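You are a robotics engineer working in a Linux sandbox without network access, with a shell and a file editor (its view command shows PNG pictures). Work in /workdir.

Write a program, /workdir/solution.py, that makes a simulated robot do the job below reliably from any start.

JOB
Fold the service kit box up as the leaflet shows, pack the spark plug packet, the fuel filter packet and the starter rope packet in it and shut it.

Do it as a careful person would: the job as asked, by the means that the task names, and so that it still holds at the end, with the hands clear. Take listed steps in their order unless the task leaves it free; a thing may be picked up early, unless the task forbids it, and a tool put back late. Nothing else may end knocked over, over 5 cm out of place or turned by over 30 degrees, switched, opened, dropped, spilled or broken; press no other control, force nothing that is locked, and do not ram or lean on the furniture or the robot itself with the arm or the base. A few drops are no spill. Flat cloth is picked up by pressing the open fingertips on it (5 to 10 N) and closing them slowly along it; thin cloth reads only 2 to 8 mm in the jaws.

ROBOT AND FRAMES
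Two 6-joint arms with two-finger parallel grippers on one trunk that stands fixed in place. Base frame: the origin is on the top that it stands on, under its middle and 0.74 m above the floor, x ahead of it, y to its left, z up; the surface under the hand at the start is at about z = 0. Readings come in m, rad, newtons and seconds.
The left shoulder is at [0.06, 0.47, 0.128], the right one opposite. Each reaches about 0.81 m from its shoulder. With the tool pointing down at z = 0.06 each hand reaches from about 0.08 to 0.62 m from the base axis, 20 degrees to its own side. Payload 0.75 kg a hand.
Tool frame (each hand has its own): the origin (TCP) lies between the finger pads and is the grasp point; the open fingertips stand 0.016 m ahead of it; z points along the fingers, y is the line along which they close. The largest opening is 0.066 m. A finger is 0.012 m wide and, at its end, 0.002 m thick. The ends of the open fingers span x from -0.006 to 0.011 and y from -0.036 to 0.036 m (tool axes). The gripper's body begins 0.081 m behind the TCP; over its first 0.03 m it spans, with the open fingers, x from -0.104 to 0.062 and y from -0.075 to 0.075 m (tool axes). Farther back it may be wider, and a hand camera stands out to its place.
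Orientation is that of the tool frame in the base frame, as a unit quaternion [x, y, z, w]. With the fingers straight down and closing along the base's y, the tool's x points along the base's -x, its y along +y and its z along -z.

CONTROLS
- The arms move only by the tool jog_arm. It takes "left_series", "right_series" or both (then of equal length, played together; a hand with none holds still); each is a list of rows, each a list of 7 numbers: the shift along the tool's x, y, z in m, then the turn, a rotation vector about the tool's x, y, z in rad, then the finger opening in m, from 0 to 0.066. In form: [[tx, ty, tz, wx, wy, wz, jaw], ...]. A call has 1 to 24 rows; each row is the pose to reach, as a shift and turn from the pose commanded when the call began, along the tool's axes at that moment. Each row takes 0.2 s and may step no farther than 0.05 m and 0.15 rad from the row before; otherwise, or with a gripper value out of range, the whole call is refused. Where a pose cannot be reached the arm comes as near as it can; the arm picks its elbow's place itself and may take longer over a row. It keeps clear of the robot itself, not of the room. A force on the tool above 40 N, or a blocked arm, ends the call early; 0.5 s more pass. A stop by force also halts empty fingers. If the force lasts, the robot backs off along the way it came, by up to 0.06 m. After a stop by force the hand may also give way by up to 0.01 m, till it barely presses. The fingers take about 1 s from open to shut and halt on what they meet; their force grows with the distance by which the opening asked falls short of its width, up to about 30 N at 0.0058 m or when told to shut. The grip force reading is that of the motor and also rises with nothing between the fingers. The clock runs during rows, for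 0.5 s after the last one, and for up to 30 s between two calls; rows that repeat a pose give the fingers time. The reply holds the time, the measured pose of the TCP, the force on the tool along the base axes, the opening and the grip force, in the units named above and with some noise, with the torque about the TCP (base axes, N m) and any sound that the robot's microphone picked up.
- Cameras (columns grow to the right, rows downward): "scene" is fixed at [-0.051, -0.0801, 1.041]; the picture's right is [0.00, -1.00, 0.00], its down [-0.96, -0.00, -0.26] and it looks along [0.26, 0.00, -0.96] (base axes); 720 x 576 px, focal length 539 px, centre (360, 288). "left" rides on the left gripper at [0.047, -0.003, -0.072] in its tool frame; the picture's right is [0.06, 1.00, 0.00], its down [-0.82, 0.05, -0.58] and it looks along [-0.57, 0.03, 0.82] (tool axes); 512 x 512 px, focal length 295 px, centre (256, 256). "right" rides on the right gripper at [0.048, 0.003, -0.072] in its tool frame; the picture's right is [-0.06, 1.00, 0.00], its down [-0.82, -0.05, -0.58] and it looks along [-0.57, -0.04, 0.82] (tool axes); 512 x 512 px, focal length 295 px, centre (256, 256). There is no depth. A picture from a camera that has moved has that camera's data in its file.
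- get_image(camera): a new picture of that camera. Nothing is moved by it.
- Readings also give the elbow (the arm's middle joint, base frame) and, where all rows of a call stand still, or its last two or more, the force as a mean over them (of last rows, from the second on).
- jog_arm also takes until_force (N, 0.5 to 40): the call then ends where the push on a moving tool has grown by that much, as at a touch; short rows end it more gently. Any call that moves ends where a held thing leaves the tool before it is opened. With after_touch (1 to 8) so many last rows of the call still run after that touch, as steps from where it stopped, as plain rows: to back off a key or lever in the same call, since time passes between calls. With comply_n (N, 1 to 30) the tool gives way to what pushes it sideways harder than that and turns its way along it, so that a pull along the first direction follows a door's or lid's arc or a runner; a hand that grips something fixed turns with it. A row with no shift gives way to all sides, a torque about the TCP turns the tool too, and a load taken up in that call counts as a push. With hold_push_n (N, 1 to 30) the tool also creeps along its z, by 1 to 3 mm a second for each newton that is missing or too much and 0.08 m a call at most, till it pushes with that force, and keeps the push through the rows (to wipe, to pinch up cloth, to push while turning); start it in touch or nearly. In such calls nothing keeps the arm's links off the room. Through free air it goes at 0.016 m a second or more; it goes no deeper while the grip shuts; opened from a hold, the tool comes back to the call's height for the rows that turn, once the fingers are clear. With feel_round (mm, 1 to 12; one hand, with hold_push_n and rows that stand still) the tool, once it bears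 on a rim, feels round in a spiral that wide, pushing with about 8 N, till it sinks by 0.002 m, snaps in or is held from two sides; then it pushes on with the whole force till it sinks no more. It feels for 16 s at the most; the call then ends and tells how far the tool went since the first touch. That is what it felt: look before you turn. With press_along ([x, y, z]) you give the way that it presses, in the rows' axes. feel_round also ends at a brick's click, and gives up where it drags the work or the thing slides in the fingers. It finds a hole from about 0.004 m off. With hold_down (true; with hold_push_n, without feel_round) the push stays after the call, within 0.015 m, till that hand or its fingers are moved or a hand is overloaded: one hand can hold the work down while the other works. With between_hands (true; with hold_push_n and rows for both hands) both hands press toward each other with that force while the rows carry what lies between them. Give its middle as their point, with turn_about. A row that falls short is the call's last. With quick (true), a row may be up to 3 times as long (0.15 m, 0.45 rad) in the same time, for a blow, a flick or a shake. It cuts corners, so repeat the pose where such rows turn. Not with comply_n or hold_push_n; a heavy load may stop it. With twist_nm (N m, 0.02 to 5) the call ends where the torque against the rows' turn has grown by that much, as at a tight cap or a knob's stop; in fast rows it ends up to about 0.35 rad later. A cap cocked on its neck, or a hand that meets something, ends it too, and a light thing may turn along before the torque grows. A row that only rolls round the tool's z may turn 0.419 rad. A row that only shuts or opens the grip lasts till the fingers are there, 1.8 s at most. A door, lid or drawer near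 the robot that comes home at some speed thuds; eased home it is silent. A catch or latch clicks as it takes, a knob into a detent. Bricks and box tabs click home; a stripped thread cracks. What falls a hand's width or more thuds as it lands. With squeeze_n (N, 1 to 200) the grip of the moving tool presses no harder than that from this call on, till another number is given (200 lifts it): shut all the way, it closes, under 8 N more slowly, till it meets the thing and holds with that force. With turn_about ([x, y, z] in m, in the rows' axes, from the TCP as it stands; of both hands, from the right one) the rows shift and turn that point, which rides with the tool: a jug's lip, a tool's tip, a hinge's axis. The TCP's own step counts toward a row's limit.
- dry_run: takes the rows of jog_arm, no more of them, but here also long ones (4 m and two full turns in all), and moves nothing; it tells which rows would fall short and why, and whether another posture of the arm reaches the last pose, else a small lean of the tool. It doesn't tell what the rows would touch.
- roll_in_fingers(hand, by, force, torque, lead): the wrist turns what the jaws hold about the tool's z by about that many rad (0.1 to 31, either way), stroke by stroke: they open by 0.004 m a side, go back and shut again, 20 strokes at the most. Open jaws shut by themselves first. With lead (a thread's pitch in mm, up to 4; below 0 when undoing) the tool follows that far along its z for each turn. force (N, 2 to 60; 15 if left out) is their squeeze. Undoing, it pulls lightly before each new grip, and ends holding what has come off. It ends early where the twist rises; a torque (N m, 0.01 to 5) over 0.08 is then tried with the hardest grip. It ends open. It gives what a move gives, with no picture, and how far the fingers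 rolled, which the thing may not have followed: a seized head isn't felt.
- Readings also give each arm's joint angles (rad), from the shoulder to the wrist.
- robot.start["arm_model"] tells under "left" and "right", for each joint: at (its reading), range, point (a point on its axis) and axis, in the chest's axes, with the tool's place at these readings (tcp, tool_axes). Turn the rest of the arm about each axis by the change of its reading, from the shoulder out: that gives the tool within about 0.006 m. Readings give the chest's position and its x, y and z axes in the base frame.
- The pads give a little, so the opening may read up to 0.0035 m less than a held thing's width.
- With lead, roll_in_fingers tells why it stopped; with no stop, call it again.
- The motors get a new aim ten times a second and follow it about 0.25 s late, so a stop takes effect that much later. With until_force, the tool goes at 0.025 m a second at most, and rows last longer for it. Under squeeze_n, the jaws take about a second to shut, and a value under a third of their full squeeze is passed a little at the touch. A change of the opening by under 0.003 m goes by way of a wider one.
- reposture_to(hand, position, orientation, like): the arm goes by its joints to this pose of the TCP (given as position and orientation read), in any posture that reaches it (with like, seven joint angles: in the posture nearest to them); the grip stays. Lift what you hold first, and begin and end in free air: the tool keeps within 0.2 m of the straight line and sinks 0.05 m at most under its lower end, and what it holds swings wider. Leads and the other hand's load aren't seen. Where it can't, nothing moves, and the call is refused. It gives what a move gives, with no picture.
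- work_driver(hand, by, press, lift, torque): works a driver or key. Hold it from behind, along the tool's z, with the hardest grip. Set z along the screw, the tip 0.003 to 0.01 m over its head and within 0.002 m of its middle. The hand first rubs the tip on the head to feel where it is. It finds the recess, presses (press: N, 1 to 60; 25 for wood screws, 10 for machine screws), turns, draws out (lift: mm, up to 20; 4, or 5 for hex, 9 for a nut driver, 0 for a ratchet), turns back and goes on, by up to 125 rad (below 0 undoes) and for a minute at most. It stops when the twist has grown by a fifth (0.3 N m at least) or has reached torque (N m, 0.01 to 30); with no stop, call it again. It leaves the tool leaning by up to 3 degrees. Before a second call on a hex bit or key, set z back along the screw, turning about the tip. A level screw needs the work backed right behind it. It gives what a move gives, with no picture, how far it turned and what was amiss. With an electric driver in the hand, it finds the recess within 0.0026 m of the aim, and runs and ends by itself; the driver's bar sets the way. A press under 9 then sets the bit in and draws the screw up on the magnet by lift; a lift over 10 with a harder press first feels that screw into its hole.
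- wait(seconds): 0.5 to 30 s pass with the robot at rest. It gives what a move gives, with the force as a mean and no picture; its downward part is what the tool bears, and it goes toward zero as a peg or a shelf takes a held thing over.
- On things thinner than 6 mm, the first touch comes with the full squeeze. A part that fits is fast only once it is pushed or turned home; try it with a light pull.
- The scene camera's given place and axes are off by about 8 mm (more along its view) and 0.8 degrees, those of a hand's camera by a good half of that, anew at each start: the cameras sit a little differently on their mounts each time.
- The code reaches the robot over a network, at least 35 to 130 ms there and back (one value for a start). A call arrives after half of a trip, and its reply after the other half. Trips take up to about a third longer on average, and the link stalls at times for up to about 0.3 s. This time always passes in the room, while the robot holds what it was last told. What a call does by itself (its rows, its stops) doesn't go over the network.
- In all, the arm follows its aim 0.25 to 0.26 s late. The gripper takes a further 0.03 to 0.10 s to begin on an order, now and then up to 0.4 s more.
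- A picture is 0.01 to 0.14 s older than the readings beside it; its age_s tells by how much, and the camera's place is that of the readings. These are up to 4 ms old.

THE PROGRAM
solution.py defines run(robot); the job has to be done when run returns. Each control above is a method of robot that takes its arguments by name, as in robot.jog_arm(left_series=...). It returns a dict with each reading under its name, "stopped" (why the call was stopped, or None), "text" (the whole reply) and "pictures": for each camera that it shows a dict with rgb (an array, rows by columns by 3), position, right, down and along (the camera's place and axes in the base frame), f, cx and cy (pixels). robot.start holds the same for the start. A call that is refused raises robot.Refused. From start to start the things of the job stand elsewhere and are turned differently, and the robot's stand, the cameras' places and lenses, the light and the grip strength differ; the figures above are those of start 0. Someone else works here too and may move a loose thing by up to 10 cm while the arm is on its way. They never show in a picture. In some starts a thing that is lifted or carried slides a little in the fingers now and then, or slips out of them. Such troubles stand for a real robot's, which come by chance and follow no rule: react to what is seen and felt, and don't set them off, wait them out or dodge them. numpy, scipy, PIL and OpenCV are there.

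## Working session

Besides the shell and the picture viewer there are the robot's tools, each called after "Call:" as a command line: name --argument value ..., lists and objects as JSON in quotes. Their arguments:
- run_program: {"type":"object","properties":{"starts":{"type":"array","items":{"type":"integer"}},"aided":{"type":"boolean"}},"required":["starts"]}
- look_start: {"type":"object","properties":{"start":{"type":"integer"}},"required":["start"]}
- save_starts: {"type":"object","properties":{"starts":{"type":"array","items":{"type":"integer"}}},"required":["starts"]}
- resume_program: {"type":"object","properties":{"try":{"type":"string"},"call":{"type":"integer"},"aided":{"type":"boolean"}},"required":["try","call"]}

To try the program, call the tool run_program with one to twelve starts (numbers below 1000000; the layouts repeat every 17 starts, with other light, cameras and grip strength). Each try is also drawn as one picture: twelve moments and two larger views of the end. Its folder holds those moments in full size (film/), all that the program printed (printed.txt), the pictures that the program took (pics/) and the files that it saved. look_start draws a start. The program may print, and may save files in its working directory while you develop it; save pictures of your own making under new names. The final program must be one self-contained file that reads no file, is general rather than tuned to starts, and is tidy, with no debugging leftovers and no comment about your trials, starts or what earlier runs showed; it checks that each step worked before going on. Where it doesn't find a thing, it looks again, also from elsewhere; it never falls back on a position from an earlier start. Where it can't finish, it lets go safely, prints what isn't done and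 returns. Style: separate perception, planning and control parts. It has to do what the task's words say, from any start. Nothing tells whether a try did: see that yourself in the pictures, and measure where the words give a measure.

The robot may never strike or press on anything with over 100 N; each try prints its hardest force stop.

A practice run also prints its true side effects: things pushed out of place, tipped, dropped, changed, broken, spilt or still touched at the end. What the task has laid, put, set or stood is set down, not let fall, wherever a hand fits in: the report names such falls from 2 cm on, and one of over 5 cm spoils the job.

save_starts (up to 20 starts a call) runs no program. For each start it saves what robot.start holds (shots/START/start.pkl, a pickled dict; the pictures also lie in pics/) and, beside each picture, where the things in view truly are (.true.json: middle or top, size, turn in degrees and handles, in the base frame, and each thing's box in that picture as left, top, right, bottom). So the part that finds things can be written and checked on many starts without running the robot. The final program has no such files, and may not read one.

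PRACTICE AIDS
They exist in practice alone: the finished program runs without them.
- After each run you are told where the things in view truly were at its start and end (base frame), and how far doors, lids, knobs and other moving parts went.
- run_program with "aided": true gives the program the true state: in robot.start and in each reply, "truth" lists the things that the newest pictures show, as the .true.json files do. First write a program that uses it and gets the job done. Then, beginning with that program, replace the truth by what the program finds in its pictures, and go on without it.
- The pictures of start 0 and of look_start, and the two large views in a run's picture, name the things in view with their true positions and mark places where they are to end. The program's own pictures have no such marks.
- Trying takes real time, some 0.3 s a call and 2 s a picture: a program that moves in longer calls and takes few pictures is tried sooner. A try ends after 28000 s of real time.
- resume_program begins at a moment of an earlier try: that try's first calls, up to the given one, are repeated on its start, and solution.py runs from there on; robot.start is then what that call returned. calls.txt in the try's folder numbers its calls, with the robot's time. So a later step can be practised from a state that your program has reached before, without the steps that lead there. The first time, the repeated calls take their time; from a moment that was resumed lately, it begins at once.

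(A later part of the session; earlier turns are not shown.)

```bash
cd /workdir; cat src/20_perception.py
```

```text
# ======================================================================================
# Perception: the carton, and with it the errors of the arms and cameras
# ======================================================================================


class View:
    """One picture with its camera's data as given, and the maps drawn from it."""

    DIRECTIONS = 8

    def __init__(self, camera, picture, joints=None, tool=None):
        self.camera, self.joints, self.tool = camera, joints, tool
        axes = np.column_stack([picture["right"], picture["down"], picture["along"]])
        self.given = pose(picture["position"], Rotation.from_matrix(axes).as_matrix())
        self.f, self.centre = picture["f"], np.array([picture["cx"], picture["cy"]]) - 0.5
        self.rgb = np.ascontiguousarray(picture["rgb"])
        self.size = np.array(self.rgb.shape[1::-1])
        r, g, b = self.logarithms(1.5)
        dark = (self.rgb.max(2) < 115) & (np.abs(r - b) < 0.2) & (np.abs(r - g) < 0.14)
        self.robot = grown(cv2.morphologyEx(np.uint8(dark), cv2.MORPH_OPEN, np.ones((5, 5))), 3)
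        # wood, paper and robot are alike in this mix of colours, in any light; card stands out
        yellowness = 2 * g - r - b
        self.card = (yellowness > np.percentile(yellowness, 25) + 0.06) & (r - g > 0.03) & ~self.robot

    def logarithms(self, blur):
        return np.moveaxis(np.log(cv2.GaussianBlur(np.float32(self.rgb), (0, 0), blur) + 10), 2, 0)

    def edge_distances(self):
        """For each direction, the distance from each pixel to the nearest edge on card that runs across that direction."""
        r, g, b = self.logarithms(0.7)
        dx, dy = (cv2.Sobel(np.dstack([(r + g) / 2, 2 * (g - b), 0 * b]), -1, *order, scale=125) for order in ((1, 0), (0, 1)))
        edges = (cv2.Canny(np.int16(dx), np.int16(dy), 28, 55, L2gradient=True) > 0) & grown(self.card, 3)
        doubled = np.arctan2(2 * (dx * dy).sum(2), (dx * dx - dy * dy).sum(2))
        return np.array([cv2.distanceTransform(np.uint8(~(edges & (np.cos(doubled - 2 * np.pi * k / self.DIRECTIONS) > 0.72))), cv2.DIST_L2, 3)
                         for k in range(self.DIRECTIONS)], np.float16)

    def project(self, eye, points):
        """Pixels of points seen from the camera pose eye; points behind it land far outside."""
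        p = (points - eye[:3, 3]) @ eye[:3, :3]
        return np.where(p[..., 2:] > 0.01, self.f * p[..., :2] / np.maximum(p[..., 2:], 0.01) + self.centre, -1e4)

    def on_plane(self, eye, pixels, z):
        rays = lifted((np.asarray(pixels, float) - self.centre) / self.f, 1.0) @ eye[:3, :3].T
        return eye[:3, 3] + rays * (z - eye[2, 3]) / np.minimum(rays[..., 2:], -1e-3)

    def shows(self, pixels, border=3):
        return ((pixels > border) & (pixels < self.size - 1 - border)).all(-1)

    def cells(self, pixels):
        """Rows and columns of pixels, and which of them are in the picture and not on the robot."""
        columns, rows = np.moveaxis(np.clip(pixels + 0.5, 0, self.size - 1).astype(int), -1, 0)
        return rows, columns, self.shows(pixels) & ~self.robot[rows, columns]

    def votes(self, mask, pixels):
        """1 for pixels in the mask, -1 for others, and 0 for those that cannot be seen."""
        rows, columns, clear = self.cells(pixels)
        return (2.0 * mask[rows, columns] - 1) * clear

    def edge_votes(self, pixels, normals, within):
        """Like votes, for lying within so many pixels of an edge that runs across normals."""
        rows, columns, clear = self.cells(pixels)
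        directions = np.round(np.arctan2(normals[:, 1], normals[:, 0]) * self.DIRECTIONS / np.pi).astype(int) % self.DIRECTIONS
        return (1 - 1.6 * np.minimum(np.float32(self.edge_distances[directions, rows, columns]) / within, 1) ** 2) * clear

    def pose_jacobian(self, eye, points):
        """Change of each pixel with a small shift and turn of the camera along its own axes."""
        x, y, z = ((points - eye[:3, 3]) @ eye[:3, :3]).T
        x, y, o = x / z, y / z, np.zeros_like(z)
        return self.f * np.stack([np.stack([-1 / z, o, x / z, x * y, -1 - x * x, y], -1),
                                  np.stack([o, -1 / z, y / z, 1 + y * y, -x * y, -x], -1)], 1)

    def find_steps(self, pixels, normals, reach):
        """Distance along each normal to the likeliest step in colour, and how clear that step is."""
        offsets = np.arange(-reach - 1.5, reach + 1.6, 0.5)
        lines = (pixels[:, None] + offsets[:, None] * normals[:, None])[:, :, None] + np.outer([-2, 0, 2], [-1, 1]) * normals[:, None, None, ::-1]
        lines = np.float32(lines).reshape(len(pixels), -1, 2)
        colours = cv2.remap(np.float32(self.rgb), lines[..., 0], lines[..., 1], cv2.INTER_LINEAR, borderMode=cv2.BORDER_REPLICATE)
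        values = colours.reshape(len(pixels), -1, 3, 3).mean(2) @ np.array([[0.25, 0.25, 0], [0.5, 0.5, -1.2]]).T
        steps = np.linalg.norm(values[:, 2:] - values[:, :-2], axis=-1) / (values[..., 0].mean(1, keepdims=True) + 10)
        before, here, after, offsets = steps[:, :-2], steps[:, 1:-1], steps[:, 2:], offsets[2:-2]
        appeal = np.where((here >= before) & (here > after), np.minimum(here, 0.25), 0) * np.exp(-2 * (offsets / reach) ** 2)
        best = np.arange(len(pixels)), appeal.argmax(1)
        curve = np.minimum(before[best] - 2 * here[best] + after[best], -1e-6)
        return offsets[best[1]] + 0.25 * np.clip((before[best] - after[best]) / curve, -1, 1), here[best] * (appeal[best] > 0)


def grown(mask, pixels):
    return cv2.dilate(np.uint8(mask), np.ones((2 * pixels + 1,) * 2)) > 0


def nudge(step):
    return pose(step[:3], rotation(step[3:]))


def pose_step(A, B):
    D = inverse(A) @ B
    return np.r_[D[:3, 3], rotation_vector(D[:3, :3])]


Edges = namedtuple("Edges", "points panels pixels normals weights")


def projected(view, eye, points, tangents, panels):
    """Those of these edge points that the picture has room for; points that crowd together in it weigh less."""
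    pixels = view.project(eye, points)
    along = view.project(eye, points + Shape.SPACING * tangents) - pixels
    edges = Edges(points, panels, pixels, unit(along[:, ::-1] * [1, -1]), np.minimum(np.linalg.norm(along, axis=1) / 4, 1))
    return Edges(*(column[view.cells(pixels)[2]] for column in edges))


def _blank_lines(spacing):
    """Points on both borders of each cut edge and each crease: position, tangent, panel's number, and the side of the crease."""
    rows = []
    for number, (name, panel) in enumerate(PANELS.items()):
        lines = [(panel.cut, z, 0) for z in (0.0, CARD) if panel.cut]
        if panel.parent:
            axis = HINGE_AXES[name][:2]
            span = (panel.outline - panel.hinge[:2])[(panel.outline - panel.hinge[:2]) @ panel.outward[:2] < 0.002] @ axis
            lines += [([panel.hinge[:2] + np.outer([span.min(), span.max()], axis)], CARD / 2, side) for side in (1, -1)]
        for segments, z, side in lines:
            points, tangents = along_segments(segments, spacing)
            rows.append(np.column_stack([lifted(points, z), lifted(tangents, 0.0), np.tile([number, side], (len(points), 1))]))
    rows = np.vstack(rows)
    return rows[:, :3], rows[:, 3:6], rows[:, 6].astype(int), rows[:, 7]


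def _blank_map():
    """The number of the panel at each square millimetre of the flat blank."""
    grid = (np.stack(np.meshgrid(np.arange(600), np.arange(600), indexing="ij"), -1) - 299.5) / 1000
    numbers = np.full((600, 600), -1, np.int8)
    for number, panel in enumerate(PANELS.values()):
        numbers[inside_outline(panel.outline, grid)] = number
    return numbers


class Shape:
    """The carton at given fold angles, as a camera would see it."""

    SPACING = 0.004
    POINTS, TANGENTS, OWNERS, CREASE_SIDES = _blank_lines(SPACING)
    OUTWARD = np.array([panel.outward for panel in PANELS.values()])[OWNERS]
    MAP = _blank_map()
    GROUND = lifted(np.stack(np.meshgrid(np.arange(-0.18, 0.181, 0.012), np.arange(-0.2, 0.301, 0.012)), -1).reshape(-1, 2), 0.0)

    def __init__(self, angles):
        self.folds, self.poses = np.array([angles[name] for name in PANELS]), np.array(list(panel_poses(angles).values()))

    def hides(self, eye, points):
        """Which points have a panel between them and the camera."""
        local = (np.vstack([eye[:3, 3], points]) - self.poses[:, None, :3, 3]) @ self.poses[:, :3, :3] - CARD / 2 * EZ
        panels, crossing = np.nonzero(local[:, :1, 2] * local[:, 1:, 2] < 0)
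        a, b = local[panels, 0], local[panels, crossing + 1]
        x, y = np.clip((a + (b - a) * a[:, 2:] / (a[:, 2:] - b[:, 2:]))[:, :2] * 1000 + 300, 0, 599).astype(int).T
        return np.bincount(crossing[self.MAP[x, y] == panels], minlength=len(points)) > 0

    def edges(self, view, eye, names=PANELS):
        """The cut edges and bent creases of the named panels that the camera sees."""
        half = self.folds[self.OWNERS] / 2
        keep = np.array([name in names for name in PANELS])[self.OWNERS] & ((self.CREASE_SIDES == 0) | (np.abs(half) > 12 * DEG))
        half, sides, poses = half[keep, None], self.CREASE_SIDES[keep, None], self.poses[self.OWNERS[keep]]
        corner = CARD / 2 / np.where(sides * half > 0, np.maximum(np.cos(half), 0.5), 1)
        flat = self.POINTS[keep] + sides * corner * (self.OUTWARD[keep] * np.sin(half) + EZ * np.cos(half))
        points, tangents = (np.einsum("nij,nj->ni", poses[:, :3, :3], vectors) for vectors in (flat, self.TANGENTS[keep]))
        edges = projected(view, eye, points + poses[:, :3, 3], tangents, self.OWNERS[keep])
        seen = ~self.hides(eye, edges.points)
        return Edges(*(column[seen] for column in edges))

    def probes(self, eye):
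        """Points that must show card (sign 1), and points of the table round about that must not (sign -1)."""
        faces = np.vstack([transform(T, lifted(FACE_POINTS[name], CARD / 2)) for T, name in zip(self.poses, PANELS)])
        ground = self.GROUND[~self.hides(eye, self.GROUND)]
        ground = ground[cdist(ground[:, :2], faces[::3, :2]).min(1) < 0.05]
        return np.vstack([faces, ground]), np.r_[np.ones(len(faces)), -np.ones(len(ground))]

    def levers(self, edges):
        """How each edge point moves with each fold angle."""
        axes = np.array([T[:3, :3] @ HINGE_AXES[name] for T, name in zip(self.poses, PANELS)])
        hinges = np.array([transform(T, panel.hinge) for T, panel in zip(self.poses, PANELS.values())])
        return np.cross(axes, edges.points[:, None] - hinges) * CARRIES.T[edges.panels, :, None]


def _finger_edges():
    lines = [((8.5, 33, 15.5), (-1.5, 33, 15.5)), ((-2, 33, 13), (-6.8, 33, -14)), ((8.7, 35, 14.3), (13.2, 43.6, -8.3))]
    return along_segments([np.array(line) * [1e-3, s * 1e-3, 1e-3] for s in (-1, 1) for line in lines], 0.001)


Fit = namedtuple("Fit", "state covariance matched share unseen")


class Estimator:
    """Kalman filter over the arms' joint offsets, the cameras' mounting errors, and the carton's place and fold angles."""

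    OFFSETS = {"left": slice(0, 6), "right": slice(12, 18)}
    MOUNT = {"left": slice(6, 12), "right": slice(18, 24), "scene": slice(24, 30)}
    CARTON, FOLDS = slice(30, 33), slice(33, 33 + len(PANELS))
    PICTURE_NOISE = np.r_[[0.0006] * 3, [0.0025] * 3] ** 2
    FINGER_EDGES = _finger_edges()

    def __init__(self):
        arm = [0.015, 0.012, 0.012, 0.04, 0.04, 0.04, 0.004, 0.004, 0.006, 0.007, 0.007, 0.007]
        self.covariance = np.diag(np.array(arm + arm + [0.008, 0.008, 0.016, 0.012, 0.012, 0.012, 1, 1, 1] + [0.003] * len(PANELS)) ** 2)
        self.state = np.zeros(len(self.covariance))

    @property
    def carton(self):
        return table_pose(*self.state[self.CARTON])

    @property
    def angles(self):
        return self._angles(self.state)

    def _angles(self, state):
        return dict(zip(PANELS, state[self.FOLDS]))

    def doubt(self, name):
        """Standard deviation of a fold angle."""
        return np.sqrt(np.diag(self.covariance)[self.FOLDS][NUMBERS[name]])

    def offsets(self, hand):
        return self.state[self.OFFSETS[hand]]

    def corrected(self, hand, joints, read_pose, state=None):
        """True pose of something on the hand whose pose is read as read_pose."""
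        offsets = (self.state if state is None else state)[self.OFFSETS[hand]]
        return forward(hand, joints + offsets) @ inverse(forward(hand, joints)) @ read_pose

    def eye(self, view, state=None):
        """True pose of the view's camera in the base frame."""
        state = self.state if state is None else state
        eye = view.given @ nudge(state[self.MOUNT[view.camera]])
        return eye if view.camera == "scene" else self.corrected(view.camera, view.joints, eye, state)

    def carton_eye(self, view, state):
        return inverse(table_pose(*state[self.CARTON])) @ self.eye(view, state)

    # ---- what is known without looking ----

    def _assume(self, indices, values, spreads):
        self.state[indices] = values
        self.covariance[indices, :] = self.covariance[:, indices] = 0
        self.covariance[indices, indices] = np.square(spreads)

    def place_carton(self, place, shift, turn):
        """Take a new guess at the carton's place, that uncertain and unrelated to all else."""
        self._assume(np.r_[self.CARTON], place, [shift, shift, turn])

    def expect_folds(self, angles, spread):
        for name, angle in angles.items():
            self._assume(self.FOLDS.start + NUMBERS[name], angle, spread)

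    def loosen(self, shift, turn, fold=0.0):
        """The carton may have moved by about so much; a crease that has been bent may have, too."""
        folds = fold * np.where(np.abs(self.state[self.FOLDS]) > 2 * DEG, 1, 0.3) * (np.arange(len(PANELS)) > 0)
        self.covariance[30:, 30:] += np.diag(np.r_[shift, shift, turn, folds] ** 2)

    # ---- what the pictures tell ----

    def _eye_jacobian(self, predict, view, state):
        eye, H = predict(view, state), np.zeros((6, len(state)))
        for k in np.r_[self.OFFSETS.get(view.camera, slice(0, 0)), self.MOUNT[view.camera], self.CARTON]:
            H[:, k] = pose_step(eye, predict(view, state + 1e-5 * (np.arange(len(state)) == k))) / 1e-5
        return H

    def _aligned(self, view, state, names):
        """The state that best lays the carton on the picture, by a narrowing random search over what is uncertain of its pose."""
        eye, shape, draw = self.carton_eye(view, state), Shape(self._angles(state)), np.random.default_rng(0)
        edges, (probes, signs) = shape.edges(view, eye, names), shape.probes(eye)
        inside = view.shows(view.project(eye, probes), -40)
        if len(edges.points) < 12:
            return state
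        edges = Edges(*(column[::1 + len(edges.points) // 250] for column in edges))
        probes, signs = (column[inside][::1 + inside.sum() // 350] for column in (probes, signs))
        root = np.linalg.cholesky(self.covariance + 1e-12 * np.eye(len(state)))
        eye_moves = self._eye_jacobian(self.carton_eye, view, state) @ root
        edge_moves, probe_moves = view.pose_jacobian(eye, edges.points) @ eye_moves, view.pose_jacobian(eye, probes) @ eye_moves
        ways = np.linalg.svd(edge_moves.reshape(-1, len(state)), full_matrices=False)[2][:6]
        edge_moves, probe_moves, probe_pixels = edge_moves @ ways.T, probe_moves @ ways.T, view.project(eye, probes)
        best, scatter = np.zeros(6), np.eye(6) * 2.0
        for _ in range(7):
            tries = np.vstack([best, draw.multivariate_normal(best, scatter, 400)])
            shifts = np.einsum("nij,kj->kni", edge_moves, tries, optimize=True)
            blur = np.sqrt(shifts.var(0).sum(-1).mean())
            scores = (view.edge_votes(edges.pixels + shifts, edges.normals, max(2.0, 0.3 * blur)) @ edges.weights - (tries ** 2).sum(1)
                      + 0.5 * view.votes(view.card, probe_pixels + np.einsum("nij,kj->kni", probe_moves, tries, optimize=True)) @ signs)
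            elite = tries[np.argsort(-scores)[:30]]
            best, scatter = elite[0], np.cov(elite.T) + 0.05 * scatter
            if blur < 2:
                break
        return state + root @ ways.T @ best

    def _scanned(self, views, state, name, low, high):
        """The fold angle between low and high that lays a panel's edges on those in the pictures, or None if none stands out."""
        eyes, angles = [self.carton_eye(view, state) for view in views], self._angles(state)
        folds, scores = np.arange(low, high, (0.7 if name in ("back wall", "lid") else 1.5) * DEG), []
        for fold in folds:
            shape = Shape({**angles, **folded(name, fold)})
            found = [shape.edges(view, eye, set(folded(name, fold)) | ({"lid"} if name == "back wall" else set())) for view, eye in zip(views, eyes)]
            scores.append(sum(view.edge_votes(edges.pixels, edges.normals, 3) @ edges.weights for view, edges in zip(views, found)))
        best = np.argmax(scores)
        rival = np.where(np.abs(folds - folds[best]) > 10 * DEG, scores, 0).max()
        return folds[best] if scores[best] > 1.2 * rival + 3 else None

    def _refined(self, views, state, predict, edges_of, reaches):
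        """Iterated Kalman update from the distances between the model's edges and the pictures'; each picture has a small
        error of its own in the camera's pose."""
        n = len(state)
        x, mean = (np.r_[values, np.zeros(6 * len(views))] for values in (state, self.state))
        prior = np.diag(np.r_[np.zeros(n), np.tile(1 / self.PICTURE_NOISE, len(views))])
        prior[:n, :n] = np.linalg.inv(self.covariance)
        jacobians = [self._eye_jacobian(predict, view, state) for view in views]
        for reach in reaches:
            information, pull, matched, possible = prior.copy(), prior @ (mean - x), 0.0, 1.0
            for k, view in enumerate(views):
                own = slice(n + 6 * k, n + 6 * k + 6)
                eye = predict(view, x[:n]) @ nudge(x[own])
                edges, levers = edges_of(view, eye, x[:n])
                if not len(edges.points):
                    continue
                misses, clearness = view.find_steps(edges.pixels, edges.normals, reach)
                J = np.zeros((len(misses), len(x)))
                J[:, own] = np.einsum("ni,nij->nj", edges.normals, view.pose_jacobian(eye, edges.points))
                J[:, :n] = J[:, own] @ jacobians[k]
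                J[:, self.FOLDS] = -np.einsum("nj,nkj->nk", J[:, own][:, :3], levers @ eye[:3, :3])
                weights = edges.weights * np.clip(clearness / 0.05 - 0.8, 0, 1)
                matched, possible = matched + weights @ (np.abs(misses) < 1), possible + edges.weights.sum()
                weights = 0.15 * weights / (max(0.6, reach / 3) ** 2 + misses ** 2)
                information, pull = information + J.T @ (J * weights[:, None]), pull + J.T @ (weights * misses)
            x = x + np.linalg.solve(information, pull)
        return Fit(x[:n], np.linalg.inv(information)[:n, :n], matched, matched / possible, set())

    def fit_carton(self, views, scans=()):
        """What the views would make of the estimate; scans names panels, parents first, with the range in which to seek their angles."""
        def edges_of(view, eye, state):
            shape = Shape(self._angles(state))
            edges = shape.edges(view, eye)
            return edges, shape.levers(edges)

        steady = set(PANELS).difference(*(family(name) for name, _, _ in scans))
        state, unseen, expected = self._aligned(views[0], self.state.copy(), steady), set(), self.state.copy()
        for name, low, high in scans:
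            fold = self._scanned(views, state, name, low, high)
            if fold is None:
                unseen.add(name)
            for part, angle in folded(name, fold).items() if fold is not None else ():
                state[self.FOLDS.start + NUMBERS[part]] = self.state[self.FOLDS.start + NUMBERS[part]] = angle
        fit = self._refined(views, state, self.carton_eye, edges_of, (5, 4, 3, 3, 2.5, 2.5))
        self.state = expected
        return fit._replace(unseen=unseen)

    def accept(self, fit):
        self.state, self.covariance = fit.state, (fit.covariance + fit.covariance.T) / 2
```

```bash
cd /workdir; cat src/30_strokes.py
```

```text
# ======================================================================================
# Planning: strokes, the tool paths that fold the carton (all in the carton's frame)
# ======================================================================================

Stroke = namedtuple("Stroke", "legs cost")       # legs: {name: waypoints}, in the order of play
Hold = namedtuple("Hold", "pose cost margin")     # how the other hand presses the carton down meanwhile, with shut fingers
# shapes: the fold angles on the way, last the angles at rest
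Step = namedtuple("Step", "kind panel strokes holds shapes touched")

TILTS = ((0, 0), (18, 0.1), (-18, 0.1), (33, 0.25), (-33, 0.25))      # sideways tilt of the tool in degrees, and its cost
FRONT = ("front wall", "wall top", "inner wall")
SIDES = {"left": -1, "right": 1}


def placed(T, waypoints):
    return [Waypoint(T @ point.pose, point.jaw, T[:3, :3] @ point.force) for point in waypoints]


def leaning(inward, lean, roll, tilt):
    """Tool axes that close along inward, lean back from it and tilt to the side; roll says which finger is inside."""
    return tool_axes(rotation(inward * tilt) @ (inward * np.sin(lean) - EZ * np.cos(lean)), roll * inward)


def tip_drop(axes):
    """How far the lowest corner of a fingertip lies under the middle of its inner edge."""
    return 0.005 * abs(axes[2, 0]) + 0.002 * abs(axes[2, 1])


def front_angles(wall, rolled):
    """Fold angles from those, in degrees, of the front wall and of the two creases above it together."""
    return {"front wall": wall * DEG, **folded("inner wall", rolled * DEG)}


def at_rest(angles, folds):
    return {**angles, **{name: max(angles[name], rest_after(fold)) for name, fold in folds.items()}}


def folding_force(angles, folds, point):
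    """The force at point that holds the creases at these folds."""
    levers, moments = [], []
    for name, fold in folds.items():
        T = panel_pose({**angles, **folds}, name)
        levers.append(np.cross(T[:3, :3] @ HINGE_AXES[name], point - transform(T, PANELS[name].hinge)))
        ears = np.interp(fold, [132 * DEG, 150 * DEG], [0, 0.2]) * name.endswith("side")      # they bear on the floor
        moments.append(crease_moment(name, fold, angles[name]) + ears)
    return np.linalg.lstsq(np.array(levers), np.array(moments), rcond=0.25)[0]


def lift_stroke(name, hinge, length, end, roll, tilt):
    """Lift a panel off the table by friction: the outer fingertip is pushed against its edge and rises."""
    out, jaw = PANELS[name].outward, 0.036
    axes = leaning(-out, 14 * DEG, roll, tilt)

    def at(radius, angle=0.0, height=0.0, push=0.0, down=0.0):
        spoke = out * np.cos(angle) + EZ * np.sin(angle)
        point = hinge * [1, 1, 0] + radius * spoke + (height + tip_drop(axes)) * EZ
        force = np.cross(HINGE_AXES[name], spoke) * crease_moment(name, angle, 0) / length - push * spoke - down * EZ
        return Waypoint(tool_at(point, axes, fingertip(-roll, jaw)), jaw, force)

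    clear, touching, push = length + 0.004, length - 0.002, max(13, 2.2 * crease_moment(name, end, 0) / length)
    return {"hover": [at(length + 0.012, height=0.035)._replace(jaw=JAW_OPEN)],
            "reach": [at(length + 0.008, height=0.006), at(clear), at(clear, down=4), at(clear, push=4, down=3),
                      at(touching, push=5, down=3), at(touching, push=push, down=2)],
            "work": [at(touching, angle, push=push) for angle in np.r_[np.array([1, 2.5, 4, 6]) * DEG, np.arange(8 * DEG, end, 2.5 * DEG)]],
            "leave": [at(length + 0.012, 0.8 * end), at(length + 0.012, 0.8 * end, 0.03)]}


def behind(angles, folds, name, edge, depth, lean):
    """Where a leaning fingertip is that bears on a panel's outer face, that deep below the point edge."""
    overhang = max(0.0, np.pi / 2 - lean - sum(folds.values()))
    point = edge - depth * (PANELS[name].outward * np.cos(overhang) + EZ * np.sin(overhang))
    point = transform(panel_pose({**angles, **folds}, name), point)
    return np.r_[point[:2], max(point[2], 0.003)]


def fold_stroke(angles, name, edge, schedule, lean, roll, tilt):
    """Fold a lifted panel through the schedule of folds, with the outer finger behind the point edge."""
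    out, depth, narrow = PANELS[name].outward, 0.011, 0.03
    axes = leaning(-out, lean, roll, tilt)

    def tip(folds):
        return behind(angles, folds, name, edge, depth, lean)

    def at(point, jaw, force=NO_FORCE):
        return Waypoint(tool_at(point + (tip_drop(axes) - 0.001) * EZ, axes, fingertip(-roll, jaw)), jaw, force)

    first, last = tip({part: angles[part] for part in schedule[0]}), tip(schedule[-1])
    fold = [at(tip(folds), np.interp(sum(folds.values()), [50 * DEG, 100 * DEG], [JAW_OPEN, narrow]),
               folding_force(angles, folds, tip(folds))) for folds in schedule]
    back = [at(tip(folds), narrow) for folds in schedule[::-2] if sum(folds.values()) > 0.56 * sum(schedule[-1].values())]
    clear = np.r_[first[:2], max(last[2] + 0.03, 0.075)]
    return {"hover": [at(first + 0.02 * out + 0.045 * EZ, JAW_OPEN)],
            "reach": [at(first + 0.016 * out + 0.004 * EZ, JAW_OPEN), at(first + 0.004 * out, JAW_OPEN)],
            "work": fold,
            "back": back,
            "leave": [at(clear, max(narrow, 0.04)), at(clear + 0.01 * out + 0.02 * EZ, JAW_OPEN)]}


def ear_stroke(angles, name, roll, tilt):
    """Pinch an ear from above, turn it about its crease well past square, and let it spring back."""
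    ear, side = PANELS[name], PANELS[name].parent
    up = PANELS[side].outward
    grasp = ear.hinge * [0, 1, 1] + up * (HALF_WIDTH + 0.028) + 0.046 * ear.outward

    def at(side_angle, ear_angle, jaw, back=0.0):
        T = panel_pose({**angles, side: side_angle, name: ear_angle}, name)
        axes = tool_axes(rotation(EZ * tilt) @ -up, roll * EZ)
        return Waypoint(T @ tool_at(grasp + back * up, axes), jaw)

    start, stand, square, end = angles[name], angles[side], 90 * DEG, (172 if angles["inner wall"] > 60 * DEG else 165) * DEG
    return {"hover": [at(stand, start, JAW_OPEN, 0.05)],
            "reach": [at(stand, start, 0.04)],
            "work": [at(np.interp(k, [0, 4], [stand, square]), e, 0.0) for k, e in enumerate(np.linspace(start, end, 14))],
            "back": [at(square, e, 0.0) for e in np.linspace(end, 95 * DEG, 6)[1:]],
            "leave": [at(square, 90 * DEG, 0.025), at(square, 90 * DEG, 0.025, 0.05)]}


def raise_stroke(angles, wing, end, first_slant, roll):
    """Pinch a wing and swing the lid and the back wall up by it. The wing may pivot between the pads;
    the slant is that of the tool towards the flap."""
    grasp = np.array([PANELS[wing].outward[0] * (WING_HINGE + 0.027), 0.167, CARD / 2])

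    def at(wall, slant, jaw, back=0.0):
        lid = panel_pose({**angles, "back wall": wall}, "lid")
        axes = tool_axes(-EZ * np.cos(slant) - EY * np.sin(slant), roll * EX)
        point = transform(turn_about(PANELS[wing].hinge, angles[wing] * HINGE_AXES[wing]), grasp)
        return Waypoint(lid @ pose(point - back * axes[:, 2], axes), jaw)

    start, rest, last_slant = angles["back wall"], rest_after(end) + 6 * DEG, 43 * DEG
    walls = np.linspace(start, end, 13)
    slants = np.minimum(first_slant + walls - start, last_slant)
    freed = np.interp(rest, walls, slants)
    return {"hover": [at(start, first_slant, JAW_OPEN, 0.06)],
            "reach": [at(start, first_slant, 0.03, 0.03), at(start, first_slant, 0.03)],
            "work": [at(wall, slant, 0.0) for wall, slant in zip(walls, slants)],
            "back": [at(wall, slant, 0.0) for wall, slant in zip(walls[::-1], slants[::-1]) if wall > rest] + [at(rest, freed, 0.0)],
            "leave": [at(rest, freed, 0.02), at(rest, freed, 0.02, 0.06)]}


def roll_stroke(angles, x, roll, tilt):
    """Roll the inner wall over with the inner fingertip while the outer one backs the front wall, and pinch it home."""
    contact, backing = np.array([x, -0.1476, 0]), -HALF_DEPTH - CARD / 2

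    def at(wall, rolled, lean, forward=0, down=0, away=0.0):
        T = panel_pose({**angles, **front_angles(wall, rolled)}, "inner wall")
        point = transform(T, contact - away * EZ)
        jaw = max(point[1] - backing, 0.04 * (rolled < 110)) / np.cos(lean * DEG)
        return Waypoint(tool_at(point, leaning(EY, lean * DEG, roll, tilt), fingertip(roll, jaw)), jaw - 0.002, np.array([0, forward, -down]))

    wall, rolled = angles["front wall"] / DEG, (angles["wall top"] + angles["inner wall"]) / DEG
    rising = [at(wall + t * (88 - wall), rolled + t * (max(rolled, 92) - rolled), 32, 4 * t, 5 * t) for t in np.linspace(0, 1, 7)]
    near, home = at(wall, rolled, 32, away=0.008), at(90, 180, 0)
    return {"hover": [Waypoint(pose([0, -0.02, 0.035]) @ near.pose, JAW_OPEN)],
            "reach": [near],
            "work": rising + [at(*state) for state in ((88, 110, 22, 5, 8), (88, 125, 13, 4, 9), (88, 140, 6, 3, 8),
                                                       (89, 155, 0, 2, 6), (89, 168, 0, 0, 4), (90, 180, 0, 0, 2))],
            "leave": [home._replace(jaw=0.03), Waypoint(raised(home.pose, 0.065), 0.03)]}


def shut_stroke(angles, x, roll, tilt):
    """Bring the lid over with the outer finger, tuck the flap in with the inner one, and press the lid down."""
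    ridge, rest = np.array([x, FLAP_HINGE, -0.002]), angles["flap"] / DEG

    def waypoint(point, lean, jaw, force):
        axes = leaning(-EY, lean, roll, tilt)
        return Waypoint(tool_at(point + tip_drop(axes) * EZ, axes, fingertip(-roll, jaw)), jaw, force)

    def pushing(wall, lid, lean, away=0.0):
        folds = {"back wall": wall * DEG, "lid": lid * DEG}
        point, crease = behind(angles, folds, "lid", ridge, 0.026, lean), "back wall" if wall < 90 else "lid"
        return waypoint(point + away * EY, lean, JAW_OPEN, 0.6 * folding_force({**angles, **folds, crease: angles[crease]}, {crease: folds[crease]}, point))

    def straddling(wall, lid, flap, back, down, push=0.0, slack=0.0):
        """One fingertip on the lid, back mm from the ridge, and one on the flap, down mm from it."""
        shape = {**angles, "back wall": wall * DEG, "lid": lid * DEG, "flap": flap * DEG}
        outer = transform(panel_pose(shape, "lid"), ridge - back / 1000 * EY)
        inner = transform(panel_pose(shape, "flap"), ridge * [1, 1, 0] + down / 1000 * EY)
        force = 0.6 * folding_force({**shape, "lid": 0.0}, {"lid": lid * DEG}, outer) + push * EY
        span = inner - outer
        return waypoint(outer, np.arctan2(span[2], -span[1]), min(np.linalg.norm(span) + slack, JAW_OPEN), force)

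    wall, lid = angles["back wall"] / DEG, min(angles["lid"] / DEG + 6, 45)
    lean = 20 * DEG
    near, down = pushing(wall, angles["lid"] / DEG, lean, 0.022), waypoint(np.array([x, -0.022, RIM - 0.001]), 4 * DEG, 0.05, -12 * EZ)
    return {"hover": [Waypoint(withdrawn(near.pose, 0.085), JAW_OPEN)],
            "reach": [near._replace(force=NO_FORCE)],
            "work": [pushing(a, lid, lean) for a in np.linspace(wall, 91, 7)] + [pushing(91, a, lean) for a in np.linspace(lid, 50, 6)[1:]],
            "tuck": ([straddling(90 - 6 * t, 50 + 12 * t, rest + t * (116 - rest), 26 + 12 * t, 26 + 5 * t, 4 * t) for t in np.linspace(0, 1, 5)]
                     + [straddling(84, 70, 116, 38, 30, 4), straddling(84, 76, 114, 38, 28, 4), straddling(85, 81, 106, 38, 18, 3),
                        straddling(87, 85, 90, 36, 7, 0, 0.008), down]),
            "leave": [down._replace(force=NO_FORCE), Waypoint(raised(down.pose, 0.02), JAW_OPEN), Waypoint(raised(down.pose, 0.09), JAW_OPEN)]}


def _pointing_down(bearing, lean, quarter_turns):
    return rotation(bearing * DEG * EZ) @ rotation((180 + lean) * DEG * EY) @ rotation(quarter_turns * np.pi / 2 * EZ)


def flat_holds(xs, ys):
    """Ways to press the fingertips on level card, at a grid of points given in mm."""
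    holds = []
    for lean, spacing in ((0, 360), (22, 45), (38, 30), (52, 30)):
        for bearing, roll in itertools.product(range(0, 360, spacing), range(4)):
            axes = _pointing_down(bearing, lean, roll)
            corner = TIP - np.sign(axes[2].round(2)) * [0.005, 0.002, 0]
            holds += [Hold(tool_at([x / 1000, y / 1000, CARD], axes, corner), lean / 400, 0.004) for x in xs for y in ys]
    return holds


def wall_holds():
    """Ways to press the fingertips on an end of the front wall, with their edge level across its top."""
    holds = []
    for s, turn, lean, roll in itertools.product((-1, 1), (-20, 0, 20, 38), (35, 48, 60), (1, -1)):
        inward = rotation(-s * turn * DEG * EZ) @ (-s * EX)
        point = np.array([s * 0.086, -0.0575, RIM]) + 0.002 * rotation(np.cross(inward, EZ) * lean * DEG) @ inward
        holds.append(Hold(tool_at(point, leaning(inward, lean * DEG, roll, 0)), lean / 600 + abs(turn) / 300, 0.004))
    return holds


def _flap_site(name):
    """Hinge point, length, places along the edge to work at, and hold points for a panel that starts on the table."""
    if name == "inner wall":
        return np.array([0, -0.112, 0]), 0.0488, (0, -0.022, 0.022), flat_holds((-45, 0, 45), (-10, 25))
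    hinge, s = PANELS[name].hinge, PANELS[name].outward[0]
    if name == "flap":
        return hinge, 0.0402, (0, -0.045, 0.045), flat_holds((-70, -35, 0, 35, 70), (168,))
    if name.endswith("wing"):
        return hinge + 0.015 * EY, 0.0395, (0,), flat_holds((0, -35 * s, -65 * s), (140, 190))
    return hinge, 0.0474, (0, -0.03, 0.03), flat_holds((-10 * s, -45 * s), (-35, 0, 35))


def lift_step(angles, name):
    hinge, length, places, holds = _flap_site(name)
    end = (46 if name in ("inner wall", "flap") else 40) * DEG
    folds = front_angles(0, end / DEG) if name == "inner wall" else {name: end}
    strokes = [Stroke(lift_stroke(name, hinge + along * HINGE_AXES[name], length, end, roll, tilt * DEG), cost + abs(along))
               for along in places for roll in (1, -1) for tilt, cost in TILTS]
    return Step("lift", name, strokes, holds, [angles, {**angles, **folds}, at_rest(angles, folds)], family(name) | set(folds))


def fold_step(angles, name):
    (hinge, length, places, holds), out = _flap_site(name), PANELS[name].outward
    if name == "inner wall":
        wall, rolled = angles["front wall"] / DEG, (angles["wall top"] + angles["inner wall"]) / DEG
        schedule = [front_angles(max(wall, a), max(rolled, b)) for a, b in
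                    [(0, 0)] + [(a, 22) for a in range(10, 91, 10)] + [(91, b) for b in (36, 50, 64, 78, 92, 104)]]
    else:
        end = {"side": 162, "wing": 170, "flap": 102}[name[-4:]]
        schedule = [{name: a} for a in np.linspace(angles[name], end * DEG, 13)]
    edge = hinge * [1, 1, 0] + length * out
    strokes = [Stroke(fold_stroke(angles, name, edge + along * HINGE_AXES[name], schedule, lean * DEG, roll, tilt * DEG),
                      cost + abs(along) + (lean - 32) / 200)
               for along in places for lean in (32, 45) for roll in (1, -1) for tilt, cost in TILTS[:3]]
    shapes = [{**angles, **folds} for folds in schedule[::3]] + [at_rest(angles, schedule[-1])]
    return Step("fold", name, strokes, holds, shapes, family(name) | set(schedule[0]))


def ear_step(angles, name):
    s, side = PANELS[PANELS[name].parent].outward[0], PANELS[name].parent
    holds = flat_holds((-10 * s, -45 * s), (-30, 0, 30)) + flat_holds((-50, 0, 50), [88, 140, 190] + [-135, -88] * int(angles["front wall"] < 3 * DEG))
    strokes = [Stroke(ear_stroke(angles, name, roll, tilt * DEG), cost) for roll in (1, -1) for tilt, cost in TILTS]
    shapes = [{**angles, name: a} for a in np.r_[np.linspace(angles[name], 165 * DEG, 6), 84 * DEG]]
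    return Step("pinch", name, strokes, holds, shapes, {name, side})


def raise_step(angles, name):
    end = 86 * DEG
    strokes = [Stroke(raise_stroke(angles, side + " wing", end, slant * DEG, roll), (43 - slant) / 300)
               for side in SIDES for slant in (43, 15, -10) for roll in (1, -1)]
    shapes = [{**angles, name: a} for a in np.r_[np.linspace(angles[name], end, 6), rest_after(end)]]
    return Step("pinch", name, strokes, flat_holds((-40, -15, 15, 40), (0, 15, 30)), shapes, family(name))


def roll_step(angles, name):
    strokes = [Stroke(roll_stroke(angles, x, roll, tilt * DEG), cost + abs(x))
               for x in (0, -0.015, 0.015) for roll in (1, -1) for tilt, cost in TILTS]
    shapes = [angles] + [{**angles, **front_angles(wall, rolled)} for wall, rolled in ((66, 72), (88, 92), (88, 140), (90, 180))]
    shapes.append({**angles, **front_angles(90, 180), **{part: 88 * DEG for part in PANELS if part.endswith(("side", "front ear"))}})
    return Step("roll", name, strokes, flat_holds((-50, -20, 20, 50), (10, 25)), shapes,
                set(FRONT) | {"left front ear", "right front ear"})


def shut_step(angles, name):
    strokes = [Stroke(shut_stroke(angles, x, roll, tilt * DEG), cost + abs(x))
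               for x in (0, -0.025, 0.025) for roll in (1, -1) for tilt, cost in TILTS]
    shapes = [angles, {**angles, "back wall": angles["back wall"] / 2 + 45 * DEG}]
    shapes += [{**angles, "back wall": 90 * DEG, "lid": max(a * DEG, angles["lid"])} for a in (0, 22, 45, 90)]
    shapes[-1:-1] = [{**shapes[-1], "lid": 62 * DEG}]
    shapes[-1]["flap"] = 88 * DEG
    return Step("shut", name, strokes, wall_holds(), shapes, family("back wall"))


Handle = namedtuple("Handle", "hover grip pinch cost")


def handles(angles):
    """Ways to slide the carton: both fingertips pressed on a small flat panel, or a pinch on a side wall."""
    found, lid_flat = [], angles["back wall"] + angles["lid"] < 3 * DEG
    for side, s in SIDES.items():
        spots = [((0.107, -0.087), 0), ((0.107, 0.086), 0)] if abs(angles[side + " side"]) < 3 * DEG else []
        spots += [((0.122, 0.177), 0.3)] if lid_flat and angles[side + " wing"] < 3 * DEG else []
        for ((x, y), cost), roll, (tilt, extra) in itertools.product(spots, (1, -1), TILTS):
            axes = leaning(EY, 0, roll, tilt * DEG)
            T = tool_at([s * x, y, CARD + tip_drop(axes)], axes)
            found.append(Handle(Waypoint(raised(T, 0.04), JAW_OPEN), Waypoint(T, 0.044, -14 * EZ), False, cost + extra))
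        for y, roll, (tilt, extra) in itertools.product((0, -0.025, 0.025) * int(angles[side + " side"] > 55 * DEG), (1, -1), TILTS):
            wall = panel_pose(angles, side + " side")
            axes = tool_axes(rotation(EZ * tilt * DEG) @ (-s * EX), roll * EZ)
            hover, grip = (wall @ tool_at([s * (HALF_WIDTH + height), y, CARD / 2], axes) for height in (0.08, 0.025))
            found.append(Handle(Waypoint(hover, 0.045), Waypoint(grip, 0.03), True, extra + 4 * abs(y)))
    return found
```

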